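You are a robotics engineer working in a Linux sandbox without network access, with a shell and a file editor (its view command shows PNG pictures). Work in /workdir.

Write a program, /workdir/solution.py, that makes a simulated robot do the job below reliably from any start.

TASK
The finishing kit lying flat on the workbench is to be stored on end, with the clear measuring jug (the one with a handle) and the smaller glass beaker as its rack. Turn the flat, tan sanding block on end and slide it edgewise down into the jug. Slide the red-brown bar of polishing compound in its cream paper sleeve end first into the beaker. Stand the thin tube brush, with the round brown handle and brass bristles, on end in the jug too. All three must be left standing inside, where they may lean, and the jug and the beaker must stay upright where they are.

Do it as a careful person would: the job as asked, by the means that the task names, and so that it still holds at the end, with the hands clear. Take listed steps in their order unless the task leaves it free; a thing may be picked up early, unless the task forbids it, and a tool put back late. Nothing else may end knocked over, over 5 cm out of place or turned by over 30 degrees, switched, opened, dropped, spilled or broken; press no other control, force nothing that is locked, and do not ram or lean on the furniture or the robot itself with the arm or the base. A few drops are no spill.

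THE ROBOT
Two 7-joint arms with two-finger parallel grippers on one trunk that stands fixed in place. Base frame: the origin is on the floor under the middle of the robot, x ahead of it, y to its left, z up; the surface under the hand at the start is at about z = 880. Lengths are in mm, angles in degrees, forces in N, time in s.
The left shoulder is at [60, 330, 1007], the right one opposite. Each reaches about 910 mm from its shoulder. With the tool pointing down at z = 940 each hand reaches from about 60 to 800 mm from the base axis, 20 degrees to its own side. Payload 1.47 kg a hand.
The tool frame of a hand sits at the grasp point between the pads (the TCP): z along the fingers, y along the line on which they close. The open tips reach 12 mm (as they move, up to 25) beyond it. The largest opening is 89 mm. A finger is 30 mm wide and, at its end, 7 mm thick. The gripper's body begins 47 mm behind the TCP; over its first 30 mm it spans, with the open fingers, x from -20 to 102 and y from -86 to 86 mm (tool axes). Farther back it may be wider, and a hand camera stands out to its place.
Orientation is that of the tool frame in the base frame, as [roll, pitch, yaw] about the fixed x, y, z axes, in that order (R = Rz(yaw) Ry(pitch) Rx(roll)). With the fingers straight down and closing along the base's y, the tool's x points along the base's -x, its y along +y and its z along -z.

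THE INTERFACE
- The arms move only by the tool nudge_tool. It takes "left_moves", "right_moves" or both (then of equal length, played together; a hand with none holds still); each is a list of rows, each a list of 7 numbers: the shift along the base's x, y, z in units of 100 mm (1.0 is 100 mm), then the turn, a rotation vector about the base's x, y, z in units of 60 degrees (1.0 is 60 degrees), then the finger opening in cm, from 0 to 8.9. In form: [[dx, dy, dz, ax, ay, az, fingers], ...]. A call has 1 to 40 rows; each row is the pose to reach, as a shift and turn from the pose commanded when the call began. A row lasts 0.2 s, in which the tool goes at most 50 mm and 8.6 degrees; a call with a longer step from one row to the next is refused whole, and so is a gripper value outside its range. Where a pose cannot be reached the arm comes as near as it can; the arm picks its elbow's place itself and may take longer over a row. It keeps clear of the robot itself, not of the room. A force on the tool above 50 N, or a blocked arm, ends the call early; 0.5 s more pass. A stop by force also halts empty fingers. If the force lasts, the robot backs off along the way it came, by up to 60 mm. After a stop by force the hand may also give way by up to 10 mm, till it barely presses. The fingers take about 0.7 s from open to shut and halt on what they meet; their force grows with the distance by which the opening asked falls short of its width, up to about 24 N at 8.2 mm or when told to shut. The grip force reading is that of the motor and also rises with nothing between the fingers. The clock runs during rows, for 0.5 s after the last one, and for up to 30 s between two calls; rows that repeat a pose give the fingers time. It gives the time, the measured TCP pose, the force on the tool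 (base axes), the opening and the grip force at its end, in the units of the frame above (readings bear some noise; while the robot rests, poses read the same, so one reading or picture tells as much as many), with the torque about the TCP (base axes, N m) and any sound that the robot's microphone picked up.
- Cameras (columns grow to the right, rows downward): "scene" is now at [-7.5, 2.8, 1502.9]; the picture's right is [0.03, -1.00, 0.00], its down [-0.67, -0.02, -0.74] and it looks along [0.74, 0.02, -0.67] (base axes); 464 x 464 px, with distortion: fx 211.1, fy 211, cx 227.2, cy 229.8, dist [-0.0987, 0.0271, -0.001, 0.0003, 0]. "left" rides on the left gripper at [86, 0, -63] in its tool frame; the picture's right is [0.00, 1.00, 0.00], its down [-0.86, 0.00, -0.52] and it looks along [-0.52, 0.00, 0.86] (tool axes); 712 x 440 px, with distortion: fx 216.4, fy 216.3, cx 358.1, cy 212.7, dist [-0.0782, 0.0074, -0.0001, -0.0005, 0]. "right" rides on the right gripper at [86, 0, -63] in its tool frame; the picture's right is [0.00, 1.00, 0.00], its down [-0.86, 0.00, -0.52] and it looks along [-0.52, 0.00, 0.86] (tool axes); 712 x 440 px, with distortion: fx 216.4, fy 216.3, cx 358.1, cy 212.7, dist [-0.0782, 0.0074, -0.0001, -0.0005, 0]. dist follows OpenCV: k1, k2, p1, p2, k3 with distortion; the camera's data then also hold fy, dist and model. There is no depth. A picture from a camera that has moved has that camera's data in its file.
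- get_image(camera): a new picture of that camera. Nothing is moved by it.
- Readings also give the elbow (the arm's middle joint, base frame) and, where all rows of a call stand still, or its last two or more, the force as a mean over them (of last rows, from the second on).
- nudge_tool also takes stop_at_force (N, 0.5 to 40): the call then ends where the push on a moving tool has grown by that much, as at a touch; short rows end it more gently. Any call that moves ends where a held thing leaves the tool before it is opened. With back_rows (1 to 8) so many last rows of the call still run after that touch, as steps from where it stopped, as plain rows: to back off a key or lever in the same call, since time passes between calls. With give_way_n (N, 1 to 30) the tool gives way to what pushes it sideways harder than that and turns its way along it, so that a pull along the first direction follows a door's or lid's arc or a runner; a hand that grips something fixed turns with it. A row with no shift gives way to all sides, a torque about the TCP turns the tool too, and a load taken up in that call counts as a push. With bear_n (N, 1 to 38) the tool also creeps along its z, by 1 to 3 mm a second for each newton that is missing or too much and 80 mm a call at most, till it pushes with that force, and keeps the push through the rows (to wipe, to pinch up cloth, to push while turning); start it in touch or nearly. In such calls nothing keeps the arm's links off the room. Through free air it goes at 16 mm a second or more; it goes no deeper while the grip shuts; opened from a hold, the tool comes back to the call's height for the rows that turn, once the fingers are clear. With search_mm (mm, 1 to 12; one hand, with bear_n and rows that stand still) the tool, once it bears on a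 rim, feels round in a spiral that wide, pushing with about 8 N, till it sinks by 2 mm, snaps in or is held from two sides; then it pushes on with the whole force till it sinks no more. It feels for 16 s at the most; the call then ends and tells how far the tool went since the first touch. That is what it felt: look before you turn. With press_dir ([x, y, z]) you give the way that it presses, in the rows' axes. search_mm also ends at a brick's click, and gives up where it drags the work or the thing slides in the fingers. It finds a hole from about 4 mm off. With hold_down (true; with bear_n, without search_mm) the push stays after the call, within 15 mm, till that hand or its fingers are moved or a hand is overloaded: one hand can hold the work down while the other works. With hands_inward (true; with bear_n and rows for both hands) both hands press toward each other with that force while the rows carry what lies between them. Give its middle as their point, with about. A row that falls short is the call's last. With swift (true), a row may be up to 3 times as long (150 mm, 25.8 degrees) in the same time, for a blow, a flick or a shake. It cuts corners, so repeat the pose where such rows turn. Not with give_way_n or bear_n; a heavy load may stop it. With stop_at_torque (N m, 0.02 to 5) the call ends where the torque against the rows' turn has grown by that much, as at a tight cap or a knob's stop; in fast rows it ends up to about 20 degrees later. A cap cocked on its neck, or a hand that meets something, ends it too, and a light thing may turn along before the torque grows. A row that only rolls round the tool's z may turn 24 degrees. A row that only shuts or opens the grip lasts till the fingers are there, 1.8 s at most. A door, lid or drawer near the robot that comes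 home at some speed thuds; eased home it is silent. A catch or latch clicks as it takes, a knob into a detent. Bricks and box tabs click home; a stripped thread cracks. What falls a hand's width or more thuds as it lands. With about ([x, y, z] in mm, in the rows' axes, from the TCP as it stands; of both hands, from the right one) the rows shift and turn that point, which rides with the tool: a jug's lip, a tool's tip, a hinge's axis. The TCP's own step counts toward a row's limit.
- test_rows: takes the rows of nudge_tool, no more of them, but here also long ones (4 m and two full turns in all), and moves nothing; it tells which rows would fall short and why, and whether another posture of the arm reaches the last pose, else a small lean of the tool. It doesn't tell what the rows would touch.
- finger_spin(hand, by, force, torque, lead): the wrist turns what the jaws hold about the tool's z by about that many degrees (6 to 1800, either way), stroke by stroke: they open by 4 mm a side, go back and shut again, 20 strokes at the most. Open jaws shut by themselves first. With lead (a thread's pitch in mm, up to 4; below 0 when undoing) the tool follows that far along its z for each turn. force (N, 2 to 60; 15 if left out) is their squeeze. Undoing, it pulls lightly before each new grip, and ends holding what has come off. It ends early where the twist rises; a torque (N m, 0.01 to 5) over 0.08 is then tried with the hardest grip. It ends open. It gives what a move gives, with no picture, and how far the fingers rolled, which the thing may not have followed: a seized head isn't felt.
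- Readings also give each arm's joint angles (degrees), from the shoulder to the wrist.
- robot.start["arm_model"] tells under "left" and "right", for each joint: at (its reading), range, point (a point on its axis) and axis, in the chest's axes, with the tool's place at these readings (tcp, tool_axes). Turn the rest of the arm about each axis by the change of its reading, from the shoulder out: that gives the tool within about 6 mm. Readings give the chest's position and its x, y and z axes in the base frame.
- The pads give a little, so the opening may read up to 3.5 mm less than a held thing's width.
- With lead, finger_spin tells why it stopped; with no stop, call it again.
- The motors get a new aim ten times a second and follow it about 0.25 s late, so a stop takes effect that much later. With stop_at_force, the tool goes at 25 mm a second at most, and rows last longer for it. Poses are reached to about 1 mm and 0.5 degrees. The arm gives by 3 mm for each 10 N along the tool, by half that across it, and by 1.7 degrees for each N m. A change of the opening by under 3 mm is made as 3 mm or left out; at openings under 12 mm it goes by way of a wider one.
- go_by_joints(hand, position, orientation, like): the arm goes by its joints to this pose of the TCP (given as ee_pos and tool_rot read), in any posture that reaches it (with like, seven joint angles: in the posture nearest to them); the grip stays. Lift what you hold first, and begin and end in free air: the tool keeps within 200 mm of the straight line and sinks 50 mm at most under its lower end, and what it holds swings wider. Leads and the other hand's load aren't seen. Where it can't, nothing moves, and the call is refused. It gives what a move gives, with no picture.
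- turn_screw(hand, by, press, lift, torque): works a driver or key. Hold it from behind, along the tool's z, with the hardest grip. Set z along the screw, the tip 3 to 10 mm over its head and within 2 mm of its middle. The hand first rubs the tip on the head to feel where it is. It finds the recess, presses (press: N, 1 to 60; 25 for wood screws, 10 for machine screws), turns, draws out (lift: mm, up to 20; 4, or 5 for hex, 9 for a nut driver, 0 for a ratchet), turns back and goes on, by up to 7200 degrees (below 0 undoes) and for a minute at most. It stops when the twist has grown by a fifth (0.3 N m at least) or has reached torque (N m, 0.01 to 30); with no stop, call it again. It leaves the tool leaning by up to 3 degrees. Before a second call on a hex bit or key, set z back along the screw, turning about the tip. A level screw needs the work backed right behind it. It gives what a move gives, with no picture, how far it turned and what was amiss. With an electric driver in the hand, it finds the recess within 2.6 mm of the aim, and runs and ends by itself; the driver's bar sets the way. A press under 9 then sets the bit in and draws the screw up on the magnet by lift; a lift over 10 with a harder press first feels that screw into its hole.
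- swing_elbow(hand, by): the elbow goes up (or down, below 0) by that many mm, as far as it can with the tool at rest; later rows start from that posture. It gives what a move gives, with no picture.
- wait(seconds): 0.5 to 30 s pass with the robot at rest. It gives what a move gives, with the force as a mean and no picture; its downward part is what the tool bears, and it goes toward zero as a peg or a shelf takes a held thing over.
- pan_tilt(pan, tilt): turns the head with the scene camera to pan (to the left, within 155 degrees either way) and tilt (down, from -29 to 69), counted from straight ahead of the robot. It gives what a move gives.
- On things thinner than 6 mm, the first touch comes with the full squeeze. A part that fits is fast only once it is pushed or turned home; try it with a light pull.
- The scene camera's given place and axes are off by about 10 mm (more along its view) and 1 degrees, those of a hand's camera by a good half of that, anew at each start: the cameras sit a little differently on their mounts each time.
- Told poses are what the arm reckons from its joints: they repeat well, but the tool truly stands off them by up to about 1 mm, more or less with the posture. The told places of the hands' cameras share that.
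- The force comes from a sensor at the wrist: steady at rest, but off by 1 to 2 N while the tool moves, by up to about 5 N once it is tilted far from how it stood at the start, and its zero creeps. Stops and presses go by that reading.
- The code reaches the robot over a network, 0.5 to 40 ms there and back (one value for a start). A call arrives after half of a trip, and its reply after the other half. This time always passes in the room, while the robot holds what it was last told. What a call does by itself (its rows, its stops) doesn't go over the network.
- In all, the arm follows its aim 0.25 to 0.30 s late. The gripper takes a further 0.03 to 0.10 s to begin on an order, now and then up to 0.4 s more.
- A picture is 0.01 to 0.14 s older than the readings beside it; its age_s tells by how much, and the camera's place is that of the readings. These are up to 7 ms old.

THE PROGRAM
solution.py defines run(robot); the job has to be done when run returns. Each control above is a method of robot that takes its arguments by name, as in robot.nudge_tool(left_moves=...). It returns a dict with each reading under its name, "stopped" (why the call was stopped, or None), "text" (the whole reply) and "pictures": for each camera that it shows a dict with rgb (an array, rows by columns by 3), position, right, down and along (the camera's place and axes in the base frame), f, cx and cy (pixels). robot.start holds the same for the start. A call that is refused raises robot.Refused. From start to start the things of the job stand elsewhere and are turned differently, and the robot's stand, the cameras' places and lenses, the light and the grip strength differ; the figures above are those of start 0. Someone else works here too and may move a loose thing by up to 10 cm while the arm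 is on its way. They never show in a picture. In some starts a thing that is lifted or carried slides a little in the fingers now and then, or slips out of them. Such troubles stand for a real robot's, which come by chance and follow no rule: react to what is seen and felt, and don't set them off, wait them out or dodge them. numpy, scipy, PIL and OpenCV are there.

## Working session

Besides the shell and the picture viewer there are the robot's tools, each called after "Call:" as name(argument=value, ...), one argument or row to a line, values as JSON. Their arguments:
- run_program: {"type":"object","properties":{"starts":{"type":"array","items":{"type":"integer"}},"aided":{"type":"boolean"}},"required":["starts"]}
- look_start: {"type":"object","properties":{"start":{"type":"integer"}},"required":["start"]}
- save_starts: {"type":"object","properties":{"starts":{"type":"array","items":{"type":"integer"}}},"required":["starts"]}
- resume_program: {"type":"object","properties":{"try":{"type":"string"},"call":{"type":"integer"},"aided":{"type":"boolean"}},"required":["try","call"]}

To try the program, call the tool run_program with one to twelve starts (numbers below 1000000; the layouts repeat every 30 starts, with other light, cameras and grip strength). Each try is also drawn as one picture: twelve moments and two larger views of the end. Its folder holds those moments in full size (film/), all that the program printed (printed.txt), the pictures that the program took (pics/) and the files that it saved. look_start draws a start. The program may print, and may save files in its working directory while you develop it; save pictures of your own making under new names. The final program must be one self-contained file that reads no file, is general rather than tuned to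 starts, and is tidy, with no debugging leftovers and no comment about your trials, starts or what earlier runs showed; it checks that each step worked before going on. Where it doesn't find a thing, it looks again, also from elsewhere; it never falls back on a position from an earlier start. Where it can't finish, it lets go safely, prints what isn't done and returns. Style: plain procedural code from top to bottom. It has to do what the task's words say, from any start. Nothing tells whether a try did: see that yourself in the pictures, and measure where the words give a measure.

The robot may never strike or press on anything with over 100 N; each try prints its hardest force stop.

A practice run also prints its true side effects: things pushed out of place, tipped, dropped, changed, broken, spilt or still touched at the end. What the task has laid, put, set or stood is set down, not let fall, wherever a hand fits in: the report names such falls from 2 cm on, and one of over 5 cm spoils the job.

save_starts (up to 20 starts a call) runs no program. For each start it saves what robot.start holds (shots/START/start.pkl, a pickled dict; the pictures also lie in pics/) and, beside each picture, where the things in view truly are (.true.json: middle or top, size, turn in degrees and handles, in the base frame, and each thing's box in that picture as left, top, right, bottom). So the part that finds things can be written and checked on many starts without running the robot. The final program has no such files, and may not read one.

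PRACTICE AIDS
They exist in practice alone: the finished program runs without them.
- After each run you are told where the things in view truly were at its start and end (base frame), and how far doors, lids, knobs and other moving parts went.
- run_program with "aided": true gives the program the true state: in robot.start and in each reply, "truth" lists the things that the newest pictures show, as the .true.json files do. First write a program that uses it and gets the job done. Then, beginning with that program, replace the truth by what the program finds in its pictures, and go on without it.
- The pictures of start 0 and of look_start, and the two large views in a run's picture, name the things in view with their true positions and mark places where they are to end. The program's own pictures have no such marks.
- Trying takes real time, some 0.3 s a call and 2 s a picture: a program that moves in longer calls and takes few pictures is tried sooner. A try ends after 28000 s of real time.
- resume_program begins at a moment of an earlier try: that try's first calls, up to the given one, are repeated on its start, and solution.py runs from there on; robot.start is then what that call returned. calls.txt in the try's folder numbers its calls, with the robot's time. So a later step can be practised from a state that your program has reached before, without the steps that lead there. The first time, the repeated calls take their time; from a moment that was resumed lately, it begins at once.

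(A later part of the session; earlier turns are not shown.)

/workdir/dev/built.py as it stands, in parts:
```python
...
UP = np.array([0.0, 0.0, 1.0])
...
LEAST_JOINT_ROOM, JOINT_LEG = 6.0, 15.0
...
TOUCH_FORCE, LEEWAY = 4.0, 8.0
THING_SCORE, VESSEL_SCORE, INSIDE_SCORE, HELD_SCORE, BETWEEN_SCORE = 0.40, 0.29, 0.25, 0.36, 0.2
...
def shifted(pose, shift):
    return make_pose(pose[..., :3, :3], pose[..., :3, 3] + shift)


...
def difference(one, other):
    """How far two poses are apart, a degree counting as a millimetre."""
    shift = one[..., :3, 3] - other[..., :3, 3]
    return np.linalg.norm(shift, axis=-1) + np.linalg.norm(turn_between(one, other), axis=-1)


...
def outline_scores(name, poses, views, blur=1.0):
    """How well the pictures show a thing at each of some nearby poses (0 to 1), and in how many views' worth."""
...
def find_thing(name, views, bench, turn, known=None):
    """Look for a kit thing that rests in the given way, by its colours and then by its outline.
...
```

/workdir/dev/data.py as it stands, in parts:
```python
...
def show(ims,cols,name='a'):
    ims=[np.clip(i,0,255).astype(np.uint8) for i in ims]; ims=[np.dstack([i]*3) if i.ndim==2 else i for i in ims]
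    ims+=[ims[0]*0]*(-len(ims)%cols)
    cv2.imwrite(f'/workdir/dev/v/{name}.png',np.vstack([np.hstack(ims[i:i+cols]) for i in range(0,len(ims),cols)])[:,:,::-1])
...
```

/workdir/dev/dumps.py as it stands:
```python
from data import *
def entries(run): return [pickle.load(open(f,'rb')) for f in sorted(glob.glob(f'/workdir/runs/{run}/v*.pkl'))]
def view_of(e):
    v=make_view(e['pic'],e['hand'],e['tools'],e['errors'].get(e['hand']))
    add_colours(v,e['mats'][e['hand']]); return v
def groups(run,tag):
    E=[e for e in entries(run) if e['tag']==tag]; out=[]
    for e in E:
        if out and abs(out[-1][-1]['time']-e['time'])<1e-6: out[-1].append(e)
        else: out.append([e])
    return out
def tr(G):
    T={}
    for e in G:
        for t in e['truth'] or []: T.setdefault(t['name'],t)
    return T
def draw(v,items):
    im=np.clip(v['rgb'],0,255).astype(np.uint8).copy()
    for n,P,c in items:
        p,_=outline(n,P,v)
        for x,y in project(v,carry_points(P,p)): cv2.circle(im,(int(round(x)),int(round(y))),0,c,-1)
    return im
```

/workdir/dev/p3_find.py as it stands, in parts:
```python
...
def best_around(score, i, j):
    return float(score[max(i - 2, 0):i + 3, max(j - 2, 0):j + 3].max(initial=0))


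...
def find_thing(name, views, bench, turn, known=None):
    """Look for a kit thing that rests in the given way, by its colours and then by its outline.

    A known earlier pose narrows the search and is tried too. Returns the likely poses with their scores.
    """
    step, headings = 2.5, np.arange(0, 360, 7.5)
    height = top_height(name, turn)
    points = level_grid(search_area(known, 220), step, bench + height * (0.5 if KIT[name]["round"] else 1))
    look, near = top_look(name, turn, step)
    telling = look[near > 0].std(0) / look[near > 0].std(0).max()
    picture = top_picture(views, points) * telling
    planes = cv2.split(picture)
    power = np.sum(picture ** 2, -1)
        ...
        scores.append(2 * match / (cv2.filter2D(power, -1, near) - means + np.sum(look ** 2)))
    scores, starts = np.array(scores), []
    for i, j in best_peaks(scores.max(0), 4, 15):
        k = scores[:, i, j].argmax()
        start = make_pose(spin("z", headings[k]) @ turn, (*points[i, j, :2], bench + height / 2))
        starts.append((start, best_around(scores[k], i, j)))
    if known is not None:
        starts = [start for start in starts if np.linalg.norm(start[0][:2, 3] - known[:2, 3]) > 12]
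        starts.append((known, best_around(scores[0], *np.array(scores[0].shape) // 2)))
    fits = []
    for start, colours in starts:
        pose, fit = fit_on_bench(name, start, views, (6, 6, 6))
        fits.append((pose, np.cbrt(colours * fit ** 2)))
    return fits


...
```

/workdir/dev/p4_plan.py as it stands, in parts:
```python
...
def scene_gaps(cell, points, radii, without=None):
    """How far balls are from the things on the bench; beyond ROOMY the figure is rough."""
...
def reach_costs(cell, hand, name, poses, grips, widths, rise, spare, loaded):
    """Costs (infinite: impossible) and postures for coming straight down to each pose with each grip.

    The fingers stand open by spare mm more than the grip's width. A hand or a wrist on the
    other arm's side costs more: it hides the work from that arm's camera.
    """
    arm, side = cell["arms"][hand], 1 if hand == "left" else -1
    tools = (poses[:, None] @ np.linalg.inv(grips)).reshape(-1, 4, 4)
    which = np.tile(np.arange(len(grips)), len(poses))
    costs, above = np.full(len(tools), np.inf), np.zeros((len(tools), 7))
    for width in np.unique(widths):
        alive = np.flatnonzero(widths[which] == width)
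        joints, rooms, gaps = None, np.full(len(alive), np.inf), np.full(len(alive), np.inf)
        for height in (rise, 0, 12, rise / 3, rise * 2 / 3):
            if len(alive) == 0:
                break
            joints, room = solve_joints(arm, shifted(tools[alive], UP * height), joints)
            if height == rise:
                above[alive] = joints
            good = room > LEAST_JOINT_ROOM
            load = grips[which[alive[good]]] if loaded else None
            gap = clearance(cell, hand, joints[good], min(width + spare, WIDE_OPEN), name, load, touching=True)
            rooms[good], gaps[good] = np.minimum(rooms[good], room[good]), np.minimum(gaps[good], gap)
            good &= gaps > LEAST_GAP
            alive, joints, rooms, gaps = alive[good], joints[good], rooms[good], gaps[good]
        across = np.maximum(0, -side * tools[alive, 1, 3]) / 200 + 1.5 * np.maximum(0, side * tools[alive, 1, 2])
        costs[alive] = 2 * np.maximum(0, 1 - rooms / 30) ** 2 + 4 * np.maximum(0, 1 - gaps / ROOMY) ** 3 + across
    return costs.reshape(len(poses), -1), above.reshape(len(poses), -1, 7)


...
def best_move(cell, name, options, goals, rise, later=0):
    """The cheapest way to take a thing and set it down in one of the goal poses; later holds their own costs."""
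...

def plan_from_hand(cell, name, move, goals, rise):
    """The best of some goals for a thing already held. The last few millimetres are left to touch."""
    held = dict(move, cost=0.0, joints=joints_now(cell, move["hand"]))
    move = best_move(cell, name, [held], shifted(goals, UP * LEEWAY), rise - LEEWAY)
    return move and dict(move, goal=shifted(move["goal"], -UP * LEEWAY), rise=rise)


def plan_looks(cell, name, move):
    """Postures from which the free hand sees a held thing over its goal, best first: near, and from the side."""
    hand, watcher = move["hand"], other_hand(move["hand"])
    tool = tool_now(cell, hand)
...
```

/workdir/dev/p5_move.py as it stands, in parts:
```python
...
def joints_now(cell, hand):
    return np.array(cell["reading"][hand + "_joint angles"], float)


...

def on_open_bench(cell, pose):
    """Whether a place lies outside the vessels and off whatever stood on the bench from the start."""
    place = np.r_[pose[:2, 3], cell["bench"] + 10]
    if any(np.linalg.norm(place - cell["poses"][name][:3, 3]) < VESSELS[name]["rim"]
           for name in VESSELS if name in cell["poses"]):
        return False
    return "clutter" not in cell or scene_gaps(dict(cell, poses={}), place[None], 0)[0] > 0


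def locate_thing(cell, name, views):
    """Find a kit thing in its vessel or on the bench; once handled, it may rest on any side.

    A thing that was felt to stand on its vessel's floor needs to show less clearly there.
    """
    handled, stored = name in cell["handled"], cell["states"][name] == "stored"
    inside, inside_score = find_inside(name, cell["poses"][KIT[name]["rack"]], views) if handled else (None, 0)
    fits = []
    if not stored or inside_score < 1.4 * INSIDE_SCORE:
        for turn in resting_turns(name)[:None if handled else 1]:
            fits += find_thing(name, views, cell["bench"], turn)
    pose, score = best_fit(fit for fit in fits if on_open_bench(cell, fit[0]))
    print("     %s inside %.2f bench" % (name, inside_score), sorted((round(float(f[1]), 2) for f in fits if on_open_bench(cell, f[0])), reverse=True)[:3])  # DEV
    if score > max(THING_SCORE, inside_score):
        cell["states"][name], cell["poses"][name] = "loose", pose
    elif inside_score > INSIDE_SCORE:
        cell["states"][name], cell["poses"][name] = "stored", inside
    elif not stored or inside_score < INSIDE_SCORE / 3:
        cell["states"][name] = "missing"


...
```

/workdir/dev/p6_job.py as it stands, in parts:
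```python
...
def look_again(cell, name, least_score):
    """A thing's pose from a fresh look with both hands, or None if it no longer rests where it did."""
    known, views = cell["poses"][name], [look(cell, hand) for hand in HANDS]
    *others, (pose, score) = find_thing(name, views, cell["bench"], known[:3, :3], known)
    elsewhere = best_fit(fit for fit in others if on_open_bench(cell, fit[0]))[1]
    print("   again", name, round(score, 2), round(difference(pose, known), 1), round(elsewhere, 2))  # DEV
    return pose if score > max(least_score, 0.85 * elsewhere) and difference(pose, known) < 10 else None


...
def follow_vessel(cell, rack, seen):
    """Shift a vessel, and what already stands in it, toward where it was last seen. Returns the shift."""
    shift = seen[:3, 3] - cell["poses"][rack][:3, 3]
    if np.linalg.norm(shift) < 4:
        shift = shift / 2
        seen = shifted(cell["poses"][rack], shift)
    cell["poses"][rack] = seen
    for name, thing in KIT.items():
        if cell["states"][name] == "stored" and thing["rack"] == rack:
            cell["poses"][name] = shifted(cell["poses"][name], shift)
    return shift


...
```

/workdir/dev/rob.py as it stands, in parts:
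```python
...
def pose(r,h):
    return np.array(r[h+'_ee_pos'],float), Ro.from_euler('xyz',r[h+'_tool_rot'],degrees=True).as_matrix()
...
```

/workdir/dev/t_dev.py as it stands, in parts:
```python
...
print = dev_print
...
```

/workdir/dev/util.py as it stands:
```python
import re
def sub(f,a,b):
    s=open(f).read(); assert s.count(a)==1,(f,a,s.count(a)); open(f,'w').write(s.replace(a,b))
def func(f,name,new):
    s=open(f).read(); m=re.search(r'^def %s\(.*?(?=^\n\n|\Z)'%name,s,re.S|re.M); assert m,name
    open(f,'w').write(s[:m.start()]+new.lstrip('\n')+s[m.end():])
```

```bash
cd /workdir/dev && cat > taround.py <<'E'
from dumps import *
ims=[]
for run,idx in (('011_start130',0),('011_start136',2),('010_start98',None)):
    G=[g for g in groups(run,'around') if g[0]['name']=='block']
    for k,g in enumerate(G):
        if idx is not None and k!=idx: continue
        g=g[:2]
        V=[view_of(e) for e in g]; known=g[0]['poses']['block']
        fits=find_thing('block',V,g[0]['bench'],known[:3,:3],known)
        print(run,k,[(round(float(s),2),(p-known)[:2,3].round().tolist()) for p,s in fits], [round(float(x),2) for v in V for x in np.ravel(outline_scores('block',known[None],[v])[0].tolist()+[outline_scores('block',known[None],[v])[1]])])
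        if idx is not None: ims+=[draw(v,[('block',known,(255,0,255))]) for v in V]
show(ims,2)
E
python taround.py
```

```text
011_start130 0 [(0.53, [-199.0, -81.0]), (0.29, [-81.0, -105.0]), (0.58, [-152.0, -11.0]), (0.23, [-33.0, 20.0]), (0.34, [-1.0, 1.0])] [0.0, 0.0, 0.39, 0.88]
011_start136 2 [(0.1, [-118.0, 102.0]), (0.0, [-212.0, 125.0]), (0.17, [-74.0, 112.0]), (0.28, [-196.0, 182.0]), (0.0, [-1.0, 1.0])] [0.0, 0.0, 0.46, 0.43]
010_start98 0 [(0.44, [-149.0, 205.0]), (0.16, [52.0, 220.0]), (0.15, [124.0, -26.0]), (0.38, [-30.0, -26.0]), (0.4, [-1.0, -1.0])] [0.54, 0.22, 0.43, 0.65]
010_start98 1 [(0.48, [8.0, 5.0]), (0.07, [66.0, -63.0]), (0.12, [199.0, 55.0]), (0.19, [111.0, -59.0]), (0.6, [0.0, -0.0])] [0.57, 0.54, 0.53, 0.72]
010_start98 2 [(0.24, [-90.0, -226.0]), (0.11, [-114.0, 16.0]), (0.19, [-49.0, -119.0]), (0.17, [12.0, 64.0]), (0.41, [-0.0, -0.0])] [0.55, 0.42, 0.61, 1.0]
```

View /workdir/dev/v/a.png

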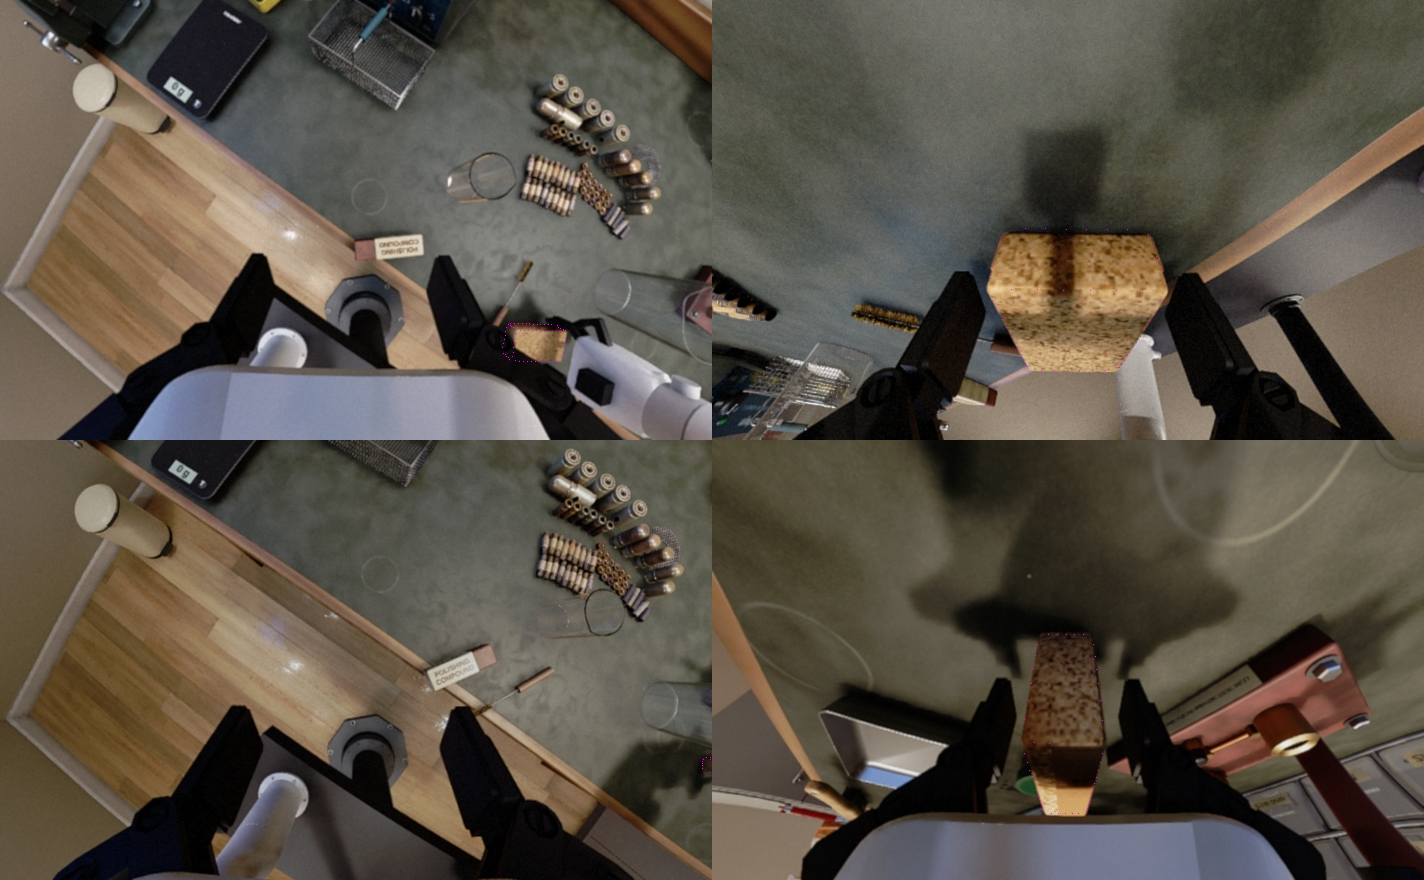

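```bash
cd /workdir/dev && python - <<'E'
from util import sub,func
func('p5_move.py','on_open_bench','''
def on_open_bench(cell, pose):
    """Whether a place lies on the bench, outside the vessels and off whatever stood there from the start."""
    place = np.r_[pose[:2, 3], cell["bench"] + 10]
    if any(np.linalg.norm(place - cell["poses"][name][:3, 3]) < VESSELS[name]["rim"]
           for name in VESSELS if name in cell["poses"]):
        return False
    if "clutter" not in cell:
        return True
    return place[0] > cell["front"] - 50 and scene_gaps(dict(cell, poses={}), place[None], 0)[0] > 0
''')
sub('p5_move.py','''    if not stored or inside_score < 1.4 * INSIDE_SCORE:
''','''    if not stored or inside_score < INSIDE_SCORE / 2:
''')
sub('p6_job.py','''    return pose if score > max(least_score, 0.85 * elsewhere) and difference(pose, known) < 10 else None
''','''    outshone = elsewhere > max(THING_SCORE, 1.18 * score)
    return pose if score > least_score and not outshone and difference(pose, known) < 10 else None
''')
sub('p3_find.py','''        starts.append((known, best_around(scores[0], *np.array(scores[0].shape) // 2)))
''','''        starts.append((known, max(0.06, best_around(scores[0], *np.array(scores[0].shape) // 2))))
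''')
sub('p3_find.py','''    A known earlier pose narrows the search and is tried too. Returns the likely poses with their scores.
''','''    A known earlier pose narrows the search and is tried last, even if shade hides the colours there.
    Returns the likely poses with their scores.
''')
sub('p6_job.py','''    if np.linalg.norm(shift) < 4:
        shift = shift / 2
''','''    if np.linalg.norm(shift) < 8:
        shift = shift / 3
''')
sub('p6_job.py','''    """Shift a vessel, and what already stands in it, toward where it was last seen. Returns the shift."""
''','''    """Shift a vessel, and what already stands in it, to where it was last seen. Returns the shift.

    A small difference counts only in part, since the survey's many views are surer than one.
    """
''')
sub('p4_plan.py','good = room > LEAST_JOINT_ROOM','good = room > cell.get("joint_room", LEAST_JOINT_ROOM)')
sub('p4_plan.py','costs[alive] = 2 * np.maximum(0, 1 - rooms / 30) ** 2','costs[alive] = 4 * np.maximum(0, 1 - rooms / 30) ** 2')
func('p4_plan.py','plan_from_hand','''
def plan_from_hand(cell, name, move, goals, rise):
    """The best of some goals for a thing already held.

    The joints may use up their reserve for it, and the last few millimetres are left to touch.
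    """
    held = dict(move, cost=0.0, joints=joints_now(cell, move["hand"]))
    move = best_move(dict(cell, joint_room=0.0), name, [held], shifted(goals, UP * LEEWAY), rise - LEEWAY)
    return move and dict(move, goal=shifted(move["goal"], -UP * LEEWAY), rise=rise)
''')
E
./mk.sh dev; nproc; (for s in $(seq 0 29); do echo $s; done) | xargs -P $(nproc) -n 4 python tplan.py > v/tplan.txt 2>&1; wc -l v/tplan.txt; head -8 v/tplan.txt | cut -c1-220; grep -ciE "fail|none|no plan|no route|error" v/tplan.txt
```

```text
1446 ../solution.py
2
30 v/tplan.txt
0 blR_ 4.4 -59 1111 150,-360/422 | blR! 3.7 20 1211  | baL! 3.6 89 1211  | brL! 2.5 89 1211 
4 blR_ 4.1 -59 1111 150,-400/422 | blR! 3.0 -9 1211  | baL! 3.7 -80 1211  | brR! 4.5 -100 2211 
1 blR_ 4.8 -40 1211 150,-390/520 | blR! 4.0 19 1211  | baL! 3.7 89 1211  | brR! 2.3 89 1211 
5 blR_ 4.7 89 1211 150,-310/522 | blR! 4.0 19 1211  | baL! 3.6 89 1211  | brR! 2.3 -89 1211 
2 blR_ 5.3 59 1211 150,-360/472 | blR! 4.1 20 1211  | baL! 3.7 89 1211  | brL! 3.0 -89 1211 
6 blR_ 4.9 89 1211 150,-310/522 | blR! 4.0 19 1211  | baL! 3.8 -80 1211  | brL! 3.5 89 1211 
3 blR_ 4.3 89 1211 150,-350/472 | blR! 3.8 19 1211  | baL! 3.8 89 1211  | brL! 2.8 -89 1211 
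7 blL_ 7.3 -50 1111 150,50/526 | blL! 6.2 29 1311  | baL! 3.5 89 1211  | brL! 2.3 -89 1211 
0
```

```bash
cd /workdir/dev && awk '{print $1, $2,$3,$4, $8,$9,$10}' v/tplan.txt | sort -n | tr '\n' ';'; echo
```

```text
0 blR_ 4.4 -59 blR! 3.7 20;1 blR_ 4.8 -40 blR! 4.0 19;2 blR_ 5.3 59 blR! 4.1 20;3 blR_ 4.3 89 blR! 3.8 19;4 blR_ 4.1 -59 blR! 3.0 -9;5 blR_ 4.7 89 blR! 4.0 19;6 blR_ 4.9 89 blR! 4.0 19;7 blL_ 7.3 -50 blL! 6.2 29;8 blR_ 3.5 89 blR! 3.0 9;9 blR_ 4.9 70 blR! 3.8 20;10 blR_ 3.9 80 blR! 3.2 9;11 blR_ 3.7 89 blR! 3.0 9;12 blR_ 5.0 80 blR! 4.0 20;13 blR_ 3.4 89 blR! 2.4 0;14 blR_ 4.5 89 blR! 4.2 19;15 blR_ 3.7 89 blR! 3.2 9;16 blR_ 6.2 89 blR! 5.4 19;17 blR_ 6.2 89 blR! 5.7 29;18 blR_ 4.4 89 blR! 3.4 9;19 blR_ 4.5 89 blR! 3.7 19;20 blR_ 3.9 89 blR! 3.3 9;21 blR_ 5.9 89 blR! 5.3 29;22 blR_ 4.8 89 blR! 4.2 19;23 blR_ 4.4 89 blR! 3.7 19;24 blR_ 3.8 -39 blR! 2.9 9;25 blR_ 4.4 89 blR! 3.7 19;26 blR_ 6.2 89 blR! 5.4 29;27 blR_ 4.7 -50 blR! 4.2 20;28 blR_ 3.1 89 blR! 2.4 0;29 blR_ 3.9 80 blR! 3.2 9;
```

Call:
run_program(
  starts=[139,142,143,144,145,147,166,157],
)

```text
start 139: the program ran to its end; ended at 360 s after 260 calls; force stops 0; side effects: none; picture: runs/012_start139/film.png
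truly, at the start (base frame, mm): sanding block middle [519.0, -227.0, 895.0], turned -65.0 degrees; jug top [679.0, -223.0, 884.0], turned 1.0 degrees; bar of polishing compound middle [526.0, 405.0, 893.0], turned 56.0 degrees; beaker top [661.0, 195.0, 884.0], turned -1.0 degrees; brass tube brush middle [662.0, 20.0, 887.0], turned -59.0 degrees; measuring jug middle [694.0, -223.0, 952.0], turned 1.0 degrees; lab beaker middle [659.0, 195.0, 927.0], turned -1.0 degrees
truly, at the end (base frame, mm): sanding block middle [679.0, -223.0, 939.0], turned -149.0 degrees; jug top [679.0, -223.0, 884.0], turned 1.0 degrees; bar of polishing compound middle [661.0, 195.0, 944.0], turned 174.0 degrees; beaker top [661.0, 195.0, 884.0], turned -1.0 degrees; brass tube brush middle [678.0, -191.0, 972.0], turned -66.0 degrees; measuring jug middle [694.0, -223.0, 952.0], turned 1.0 degrees; lab beaker middle [659.0, 195.0, 927.0], turned -1.0 degrees; clamp ram middle [790.0, -380.0, 1050.0], slid to 0.0 (shut 0.0, open 32.0); clamp lever middle [810.0, -358.0, 1090.0], turned to 0.0 degrees (shut 0.0, open 90.0); bristles of the tube brush middle [676.0, -190.0, 906.0], slid to -0.0 (shut 0.0, open 3.0); bristles of the tube brush middle [680.0, -189.0, 906.0], slid to -0.0 (shut 0.0, open 3.0); hand pump middle [780.0, -480.0, 1003.0], slid to -0.0 (shut 0.0, open 40.0); sealing pad middle [790.0, -380.0, 983.0], slid to -0.0 (shut 0.0, open 13.0); steel parts tray middle [590.0, -630.0, 891.0], turned -86.0 degrees; vent button middle [770.0, -435.0, 912.0], slid to -0.0 (shut 0.0, open 4.0)
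truly, parts that move: bristles of the tube brush slides from 0 (shut) to 3 (open) mm: -0 at the start, -0 to -0 on the way, -0 at the end; clamp lever turns from 0 (shut) to 90 (open) degrees: 0 at the start, 0 to 0 on the way, 0 at the end; clamp ram slides from 0 (shut) to 32 (open) mm: 0 at the start, 0 to 0 on the way, 0 at the end; sealing pad slides from 0 (shut) to 13 (open) mm: -0 at the start, -0 to -0 on the way, -0 at the end; hand pump slides from 0 (shut) to 40 (open) mm: -0 at the start, -0 to -0 on the way, -0 at the end; vent button slides from 0 (shut) to 4 (open) mm: -0 at the start, -0 to -0 on the way, -0 at the end; cleaner timer turns from 0 (shut) to 270 (open) degrees: 0 at the start, 0 to 0 on the way, 0 at the end; gauge needle turns from 0 (shut) to 275 (open) degrees: -0 at the start, -0 to -0 on the way, -0 at the end

start 142: the program ran to its end; ended at 405 s after 280 calls; force stops 0; side effects: none; picture: runs/012_start142/film.png
truly, at the start (base frame, mm): sanding block middle [566.0, -159.0, 895.0], turned -100.0 degrees; jug top [690.0, -100.0, 884.0], turned -90.0 degrees; bar of polishing compound middle [566.0, 68.0, 893.0], turned 143.0 degrees; beaker top [672.0, 275.0, 884.0], turned 169.0 degrees; brass tube brush middle [461.0, 134.0, 887.0], turned 86.0 degrees; bristles of the tube brush middle [463.0, 200.0, 889.0], slid to -0.0 (shut 0.0, open 3.0); bristles of the tube brush middle [467.0, 200.0, 889.0], slid to -0.0 (shut 0.0, open 3.0); bristles of the tube brush middle [463.0, 200.0, 885.0], slid to -0.0 (shut 0.0, open 3.0); measuring jug middle [690.0, -115.0, 952.0], turned -90.0 degrees; lab beaker middle [674.0, 275.0, 927.0], turned 169.0 degrees
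truly, at the end (base frame, mm): sanding block middle [695.0, -100.0, 939.0], turned 73.0 degrees; jug top [694.0, -99.0, 884.0], turned -88.0 degrees; bar of polishing compound middle [672.0, 275.0, 944.0], turned -12.0 degrees; beaker top [672.0, 275.0, 884.0], turned 169.0 degrees; brass tube brush middle [682.0, -67.0, 972.0], turned 157.0 degrees; lab beaker middle [674.0, 275.0, 927.0], turned 169.0 degrees; clamp ram middle [790.0, -330.0, 1050.0], slid to 0.0 (shut 0.0, open 32.0); clamp lever middle [810.0, -308.0, 1090.0], turned to 0.0 degrees (shut 0.0, open 90.0); steel parts tray middle [590.0, -580.0, 891.0], turned -86.0 degrees; hand pump middle [780.0, -430.0, 1003.0], slid to -0.0 (shut 0.0, open 40.0); sealing pad middle [790.0, -330.0, 983.0], slid to -0.0 (shut 0.0, open 13.0); vent button middle [770.0, -385.0, 912.0], slid to -0.0 (shut 0.0, open 4.0); measuring jug middle [695.0, -113.0, 952.0], turned -88.0 degrees; lid of the wax tin middle [730.0, -520.0, 900.0], turned -90.0 degrees; tin of wax middle [730.0, -520.0, 891.0], turned -90.0 degrees; threaded pipe nipple middle [738.0, 197.0, 886.0], turned -77.0 degrees
truly, parts that move: bristles of the tube brush slides from 0 (shut) to 3 (open) mm: -0 at the start, -0 to -0 on the way, -0 at the end; clamp lever turns from 0 (shut) to 90 (open) degrees: 0 at the start, 0 to 0 on the way, 0 at the end; clamp ram slides from 0 (shut) to 32 (open) mm: 0 at the start, 0 to 0 on the way, 0 at the end; sealing pad slides from 0 (shut) to 13 (open) mm: -0 at the start, -0 to -0 on the way, -0 at the end; hand pump slides from 0 (shut) to 40 (open) mm: -0 at the start, -0 to -0 on the way, -0 at the end; vent button slides from 0 (shut) to 4 (open) mm: -0 at the start, -0 to -0 on the way, -0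 at the end; gauge needle turns from 0 (shut) to 275 (open) degrees: -0 at the start, -0 to -0 on the way, -0 at the end

start 143: the program ran to its end; ended at 337 s after 248 calls; force stops 0; side effects: none; picture: runs/012_start143/film.png
truly, at the start (base frame, mm): sanding block middle [500.0, -298.0, 895.0], turned -139.0 degrees; bar of polishing compound middle [562.0, 394.0, 893.0], turned 92.0 degrees; beaker top [652.0, 188.0, 884.0], turned -163.0 degrees; brass tube brush middle [538.0, 92.0, 887.0], turned -164.0 degrees; bristles of the tube brush middle [475.0, 76.0, 889.0], slid to -0.0 (shut 0.0, open 3.0); bristles of the tube brush middle [476.0, 72.0, 889.0], slid to -0.0 (shut 0.0, open 3.0); lab beaker middle [654.0, 188.0, 927.0], turned -163.0 degrees; measuring jug middle [681.0, -123.0, 952.0], turned -89.0 degrees
truly, at the end (base frame, mm): sanding block middle [682.0, -109.0, 939.0], turned 106.0 degrees; jug top [681.0, -108.0, 884.0], turned -89.0 degrees; bar of polishing compound middle [653.0, 187.0, 944.0], turned 10.0 degrees; beaker top [652.0, 188.0, 884.0], turned -163.0 degrees; brass tube brush middle [650.0, -94.0, 968.0], turned 33.0 degrees; lab beaker middle [654.0, 188.0, 927.0], turned -163.0 degrees; clamp ram middle [790.0, -380.0, 1050.0], slid to 0.0 (shut 0.0, open 32.0); clamp lever middle [810.0, -358.0, 1090.0], turned to 0.0 degrees (shut 0.0, open 90.0); hand pump middle [780.0, -480.0, 1003.0], slid to -0.0 (shut 0.0, open 40.0); sealing pad middle [790.0, -380.0, 983.0], slid to -0.0 (shut 0.0, open 13.0); measuring jug middle [681.0, -123.0, 952.0], turned -89.0 degrees; steel parts tray middle [590.0, -630.0, 891.0], turned -86.0 degrees; vent button middle [770.0, -435.0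, 912.0], slid to -0.0 (shut 0.0, open 4.0)
truly, parts that move: bristles of the tube brush slides from 0 (shut) to 3 (open) mm: -0 at the start, -0 to -0 on the way, -0 at the end; clamp lever turns from 0 (shut) to 90 (open) degrees: 0 at the start, 0 to 0 on the way, 0 at the end; clamp ram slides from 0 (shut) to 32 (open) mm: 0 at the start, 0 to 0 on the way, 0 at the end; sealing pad slides from 0 (shut) to 13 (open) mm: -0 at the start, -0 to -0 on the way, -0 at the end; hand pump slides from 0 (shut) to 40 (open) mm: -0 at the start, -0 to -0 on the way, -0 at the end; vent button slides from 0 (shut) to 4 (open) mm: -0 at the start, -0 to -0 on the way, -0 at the end; cleaner timer turns from 0 (shut) to 270 (open) degrees: 0 at the start, 0 to 0 on the way, 0 at the end; gauge needle turns from 0 (shut) to 275 (open) degrees: -0 at the start, -0 to -0 on the way, -0 at the end

start 144: the program ran to its end; ended at 314 s after 226 calls; force stops 0; side effects: none; picture: runs/012_start144/film.png
truly, at the start (base frame, mm): sanding block middle [522.0, -272.0, 895.0], turned -83.0 degrees; jug top [640.0, -200.0, 884.0], turned -90.0 degrees; bar of polishing compound middle [454.0, 362.0, 893.0], turned 133.0 degrees; beaker top [645.0, 250.0, 884.0], turned 121.0 degrees; brass tube brush middle [466.0, -6.0, 887.0], turned 152.0 degrees; steel parts tray middle [540.0, -680.0, 891.0], turned -86.0 degrees; lid of the wax tin middle [680.0, -620.0, 900.0], turned -90.0 degrees; tin of wax middle [680.0, -620.0, 891.0], turned -90.0 degrees; bristles of the tube brush middle [409.0, 27.0, 889.0], slid to -0.0 (shut 0.0, open 3.0); bristles of the tube brush middle [407.0, 24.0, 889.0], slid to -0.0 (shut 0.0, open 3.0); hand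 pump middle [730.0, -530.0, 1003.0], slid to -0.0 (shut 0.0, open 40.0); wire brush middle [470.0, -930.0, 900.0], turned -84.0 degrees; vent button middle [720.0, -485.0, 912.0], slid to -0.0 (shut 0.0, open 4.0); clamp ram middle [740.0, -430.0, 1050.0], slid to 0.0 (shut 0.0, open 32.0); lab beaker middle [646.0, 248.0, 927.0], turned 121.0 degrees; polisher start button middle [759.0, -837.0, 928.0], slid to -0.0 (shut 0.0, open 4.0)
truly, at the end (base frame, mm): sanding block middle [641.0, -201.0, 939.0], turned -81.0 degrees; jug top [640.0, -200.0, 884.0], turned -90.0 degrees; bar of polishing compound middle [645.0, 249.0, 944.0], turned -64.0 degrees; beaker top [645.0, 250.0, 884.0], turned 121.0 degrees; brass tube brush middle [652.0, -228.0, 972.0], turned -134.0 degrees; clamp ram middle [740.0, -430.0, 1050.0], slid to 0.0 (shut 0.0, open 32.0); measuring jug middle [640.0, -215.0, 952.0], turned -90.0 degrees; clamp lever middle [760.0, -408.0, 1090.0], turned to 0.0 degrees (shut 0.0, open 90.0); lab beaker middle [646.0, 248.0, 927.0], turned 121.0 degrees; bristles of the tube brush middle [649.0, -228.0, 907.0], slid to -0.0 (shut 0.0, open 3.0); bristles of the tube brush middle [652.0, -231.0, 907.0], slid to -0.0 (shut 0.0, open 3.0); sealing pad middle [740.0, -430.0, 983.0], slid to -0.0 (shut 0.0, open 13.0); hand pump middle [730.0, -530.0, 1003.0], slid to -0.0 (shut 0.0, open 40.0); vent button middle [720.0, -485.0, 912.0], slid to -0.0 (shut 0.0, open 4.0); wire basket middle [712.0, 480.0, 926.0], turned -90.0 degrees; parts scale tare button middle [454.0, 695.0, 899.0], slid to -0.0 (shut 0.0, open 2.0)
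truly, parts that move: bristles of the tube brush slides from 0 (shut) to 3 (open) mm: -0 at the start, -0 to -0 on the way, -0 at the end; hand pump slides from 0 (shut) to 40 (open) mm: -0 at the start, -0 to -0 on the way, -0 at the end; vent button slides from 0 (shut) to 4 (open) mm: -0 at the start, -0 to -0 on the way, -0 at the end; clamp ram slides from 0 (shut) to 32 (open) mm: 0 at the start, 0 to 0 on the way, 0 at the end; polisher start button slides from 0 (shut) to 4 (open) mm: -0 at the start, -0 to -0 on the way, -0 at the end; sealing pad slides from 0 (shut) to 13 (open) mm: -0 at the start, -0 to -0 on the way, -0 at the end; clamp lever turns from 0 (shut) to 90 (open) degrees: 0 at the start, 0 to 0 on the way, 0 at the end; brass wire wheel turns from 0 (shut) to 360 (open) degrees: 0 at the start, 0 to 0 on the way, 0 at the end

start 145: the program ran to its end; ended at 359 s after 266 calls; force stops 0; side effects: none; picture: runs/012_start145/film.png
truly, at the start (base frame, mm): sanding block middle [549.0, -183.0, 895.0], turned -87.0 degrees; jug top [690.0, -216.0, 884.0], turned 11.0 degrees; bar of polishing compound middle [676.0, 356.0, 893.0], turned 43.0 degrees; beaker top [495.0, 212.0, 884.0], turned -173.0 degrees; brass tube brush middle [558.0, 24.0, 887.0], turned 79.0 degrees; lab beaker middle [497.0, 212.0, 927.0], turned -173.0 degrees; bristles of the tube brush middle [569.0, 89.0, 889.0], slid to -0.0 (shut 0.0, open 3.0); bristles of the tube brush middle [573.0, 88.0, 889.0], slid to -0.0 (shut 0.0, open 3.0); measuring jug middle [704.0, -213.0, 952.0], turned 11.0 degrees
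truly, at the end (base frame, mm): sanding block middle [691.0, -216.0, 939.0], turned 161.0 degrees; jug top [690.0, -216.0, 884.0], turned 11.0 degrees; bar of polishing compound middle [495.0, 210.0, 944.0], turned -12.0 degrees; beaker top [495.0, 212.0, 884.0], turned -173.0 degrees; brass tube brush middle [692.0, -249.0, 972.0], turned -94.0 degrees; lab beaker middle [497.0, 212.0, 927.0], turned -173.0 degrees; measuring jug middle [704.0, -213.0, 952.0], turned 11.0 degrees; clamp ram middle [790.0, -380.0, 1050.0], slid to 0.0 (shut 0.0, open 32.0); clamp lever middle [810.0, -358.0, 1090.0], turned to 0.0 degrees (shut 0.0, open 90.0); hand pump middle [780.0, -480.0, 1003.0], slid to -0.0 (shut 0.0, open 40.0); sealing pad middle [790.0, -380.0, 983.0], slid to -0.0 (shut 0.0, open 13.0); steel parts tray middle [590.0, -630.0, 891.0], turned -86.0 degrees; vent button middle [770.0, -435.0, 912.0], slid to -0.0 (shut 0.0, open 4.0)
truly, parts that move: bristles of the tube brush slides from 0 (shut) to 3 (open) mm: -0 at the start, -0 to -0 on the way, -0 at the end; clamp lever turns from 0 (shut) to 90 (open) degrees: 0 at the start, 0 to 0 on the way, 0 at the end; clamp ram slides from 0 (shut) to 32 (open) mm: 0 at the start, 0 to 0 on the way, 0 at the end; sealing pad slides from 0 (shut) to 13 (open) mm: -0 at the start, -0 to -0 on the way, -0 at the end; hand pump slides from 0 (shut) to 40 (open) mm: -0 at the start, -0 to -0 on the way, -0 at the end; vent button slides from 0 (shut) to 4 (open) mm: -0 at the start, -0 to -0 on the way, -0 at the end; cleaner timer turns from 0 (shut) to 270 (open) degrees: 0 at the start, 0 to 0 on the way, 0 at the end; gauge needle turns from 0 (shut) to 275 (open) degrees: -0 at the start, -0 to -0 on the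 way, -0 at the end

start 147: the program ran to its end; ended at 459 s after 326 calls; force stops 0; side effects: none; picture: runs/012_start147/film.png
truly, at the start (base frame, mm): sanding block middle [598.0, -268.0, 895.0], turned -158.0 degrees; jug top [690.0, -100.0, 884.0], turned -90.0 degrees; bar of polishing compound middle [586.0, 146.0, 893.0], turned -56.0 degrees; beaker top [604.0, 283.0, 884.0], turned 36.0 degrees; brass tube brush middle [486.0, 193.0, 887.0], turned -80.0 degrees; bristles of the tube brush middle [495.0, 128.0, 889.0], slid to -0.0 (shut 0.0, open 3.0); bristles of the tube brush middle [499.0, 129.0, 889.0], slid to -0.0 (shut 0.0, open 3.0); bristles of the tube brush middle [495.0, 128.0, 885.0], slid to -0.0 (shut 0.0, open 3.0); lab beaker middle [603.0, 282.0, 927.0], turned 36.0 degrees; measuring jug middle [690.0, -115.0, 952.0], turned -90.0 degrees
truly, at the end (base frame, mm): sanding block middle [690.0, -101.0, 939.0], turned -93.0 degrees; jug top [690.0, -100.0, 884.0], turned -90.0 degrees; bar of polishing compound middle [604.0, 283.0, 944.0], turned -141.0 degrees; beaker top [604.0, 283.0, 884.0], turned 36.0 degrees; brass tube brush middle [685.0, -55.0, 970.0], turned -119.0 degrees; lab beaker middle [603.0, 282.0, 927.0], turned 36.0 degrees; clamp ram middle [790.0, -330.0, 1050.0], slid to 0.0 (shut 0.0, open 32.0); clamp lever middle [810.0, -308.0, 1090.0], turned to 0.0 degrees (shut 0.0, open 90.0); steel parts tray middle [590.0, -580.0, 891.0], turned -86.0 degrees; hand pump middle [780.0, -430.0, 1003.0], slid to -0.0 (shut 0.0, open 40.0); sealing pad middle [790.0, -330.0, 983.0], slid to -0.0 (shut 0.0, open 13.0); measuring jug middle [690.0, -115.0, 952.0], turned -90.0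 degrees; vent button middle [770.0, -385.0, 912.0], slid to -0.0 (shut 0.0, open 4.0); lid of the wax tin middle [730.0, -520.0, 900.0], turned -90.0 degrees; tin of wax middle [730.0, -520.0, 891.0], turned -90.0 degrees; threaded pipe nipple middle [738.0, 197.0, 886.0], turned -77.0 degrees
truly, parts that move: bristles of the tube brush slides from 0 (shut) to 3 (open) mm: -0 at the start, -0 to -0 on the way, -0 at the end; clamp ram slides from 0 (shut) to 32 (open) mm: 0 at the start, 0 to 0 on the way, 0 at the end; clamp lever turns from 0 (shut) to 90 (open) degrees: 0 at the start, 0 to 0 on the way, 0 at the end; sealing pad slides from 0 (shut) to 13 (open) mm: -0 at the start, -0 to -0 on the way, -0 at the end; hand pump slides from 0 (shut) to 40 (open) mm: -0 at the start, -0 to -0 on the way, -0 at the end; vent button slides from 0 (shut) to 4 (open) mm: -0 at the start, -0 to -0 on the way, -0 at the end; gauge needle turns from 0 (shut) to 275 (open) degrees: -0 at the start, -0 to -0 on the way, -0 at the end; brass wire wheel turns from 0 (shut) to 360 (open) degrees: 0 at the start, 0 to 0 on the way, 0 at the end

start 166: the program ran to its end; ended at 323 s after 230 calls; force stops 0; side effects: none; picture: runs/012_start166/film.png
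truly, at the start (base frame, mm): sanding block middle [567.0, -141.0, 895.0], turned 115.0 degrees; jug top [730.0, -186.0, 884.0], turned 98.0 degrees; bar of polishing compound middle [545.0, 225.0, 893.0], turned -32.0 degrees; beaker top [721.0, 119.0, 884.0], turned -4.0 degrees; brass tube brush middle [561.0, 115.0, 887.0], turned 153.0 degrees; bristles of the tube brush middle [502.0, 143.0, 889.0], slid to -0.0 (shut 0.0, open 3.0); bristles of the tube brush middle [503.0, 147.0, 889.0], slid to -0.0 (shut 0.0, open 3.0); bristles of the tube brush middle [502.0, 143.0, 885.0], slid to -0.0 (shut 0.0, open 3.0); measuring jug middle [728.0, -172.0, 952.0], turned 98.0 degrees; lab beaker middle [719.0, 119.0, 927.0], turned -4.0 degrees
truly, at the end (base frame, mm): sanding block middle [731.0, -186.0, 939.0], turned 101.0 degrees; jug top [730.0, -186.0, 884.0], turned 98.0 degrees; bar of polishing compound middle [722.0, 119.0, 944.0], turned 173.0 degrees; beaker top [721.0, 119.0, 884.0], turned -4.0 degrees; brass tube brush middle [718.0, -157.0, 972.0], turned -155.0 degrees; measuring jug middle [728.0, -172.0, 952.0], turned 98.0 degrees; steel parts tray middle [640.0, -580.0, 891.0], turned -86.0 degrees; clamp ram middle [840.0, -330.0, 1050.0], slid to 0.0 (shut 0.0, open 32.0); bristles of the tube brush middle [717.0, -159.0, 906.0], slid to -0.0 (shut 0.0, open 3.0); hand pump middle [830.0, -430.0, 1003.0], slid to -0.0 (shut 0.0, open 40.0); bristles of the tube brush middle [716.0, -155.0, 906.0], slid to -0.0 (shut 0.0, open 3.0); clamp lever middle [860.0, -308.0, 1090.0], turned to 0.0 degrees (shut 0.0, open 90.0); bristles of the tube brush middle [720.0, -154.0, 906.0], slid to -0.0 (shut 0.0, open 3.0)
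truly, parts that move: bristles of the tube brush slides from 0 (shut) to 3 (open) mm: -0 at the start, -0 to -0 on the way, -0 at the end; clamp ram slides from 0 (shut) to 32 (open) mm: 0 at the start, 0 to 0 on the way, 0 at the end; clamp lever turns from 0 (shut) to 90 (open) degrees: 0 at the start, 0 to 0 on the way, 0 at the end; sealing pad slides from 0 (shut) to 13 (open) mm: -0 at the start, -0 to -0 on the way, -0 at the end; hand pump slides from 0 (shut) to 40 (open) mm: -0 at the start, -0 to -0 on the way, -0 at the end; vent button slides from 0 (shut) to 4 (open) mm: -0 at the start, -0 to -0 on the way, -0 at the end; gauge needle turns from 0 (shut) to 275 (open) degrees: -0 at the start, -0 to -0 on the way, -0 at the end; brass wire wheel turns from 0 (shut) to 360 (open) degrees: 0 at the start, 0 to 0 on the way, 0 at the end

start 157: the program ran to its end; ended at 317 s after 228 calls; force stops 0; side effects: none; picture: runs/012_start157/film.png
truly, at the start (base frame, mm): sanding block middle [575.0, 121.0, 895.0], turned 99.0 degrees; jug top [637.0, -85.0, 884.0], turned 103.0 degrees; bar of polishing compound middle [555.0, 490.0, 893.0], turned 44.0 degrees; beaker top [558.0, 321.0, 884.0], turned -142.0 degrees; brass tube brush middle [659.0, 189.0, 887.0], turned 76.0 degrees; measuring jug middle [634.0, -71.0, 952.0], turned 103.0 degrees; lab beaker middle [559.0, 322.0, 927.0], turned -142.0 degrees; bristles of the tube brush middle [672.0, 254.0, 889.0], slid to -0.0 (shut 0.0, open 3.0); bristles of the tube brush middle [676.0, 253.0, 889.0], slid to -0.0 (shut 0.0, open 3.0); bristles of the tube brush middle [672.0, 254.0, 885.0], slid to -0.0 (shut 0.0, open 3.0); threaded pipe nipple middle [813.0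, 109.0, 886.0], turned -79.0 degrees; threaded pipe nipple middle [820.0, 98.0, 886.0], turned -80.0 degrees; threaded pipe nipple middle [810.0, 122.0, 886.0], turned -80.0 degrees
truly, at the end (base frame, mm): sanding block middle [638.0, -85.0, 939.0], turned 85.0 degrees; jug top [637.0, -85.0, 884.0], turned 103.0 degrees; bar of polishing compound middle [561.0, 321.0, 944.0], turned 34.0 degrees; beaker top [558.0, 321.0, 884.0], turned -142.0 degrees; brass tube brush middle [654.0, -59.0, 972.0], turned -72.0 degrees; lab beaker middle [559.0, 322.0, 927.0], turned -142.0 degrees; measuring jug middle [634.0, -71.0, 952.0], turned 103.0 degrees; steel parts tray middle [640.0, -580.0, 891.0], turned -86.0 degrees; clamp ram middle [840.0, -330.0, 1050.0], slid to 0.0 (shut 0.0, open 32.0); hand pump middle [830.0, -430.0, 1003.0], slid to -0.0 (shut 0.0, open 40.0); clamp lever middle [860.0, -308.0, 1090.0], turned to 0.0 degrees (shut 0.0, open 90.0)
truly, parts that move: bristles of the tube brush slides from 0 (shut) to 3 (open) mm: -0 at the start, -0 to -0 on the way, -0 at the end; clamp ram slides from 0 (shut) to 32 (open) mm: 0 at the start, 0 to 0 on the way, 0 at the end; clamp lever turns from 0 (shut) to 90 (open) degrees: 0 at the start, 0 to 0 on the way, 0 at the end; sealing pad slides from 0 (shut) to 13 (open) mm: -0 at the start, -0 to -0 on the way, -0 at the end; hand pump slides from 0 (shut) to 40 (open) mm: -0 at the start, -0 to -0 on the way, -0 at the end; vent button slides from 0 (shut) to 4 (open) mm: -0 at the start, -0 to -0 on the way, -0 at the end; gauge needle turns from 0 (shut) to 275 (open) degrees: -0 at the start, -0 to -0 on the way, -0 at the end; cleaner timer turns from 0 (shut) to 270 (open) degrees: 0 at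 the start, 0 to 0 on the way, 0 at the end
```

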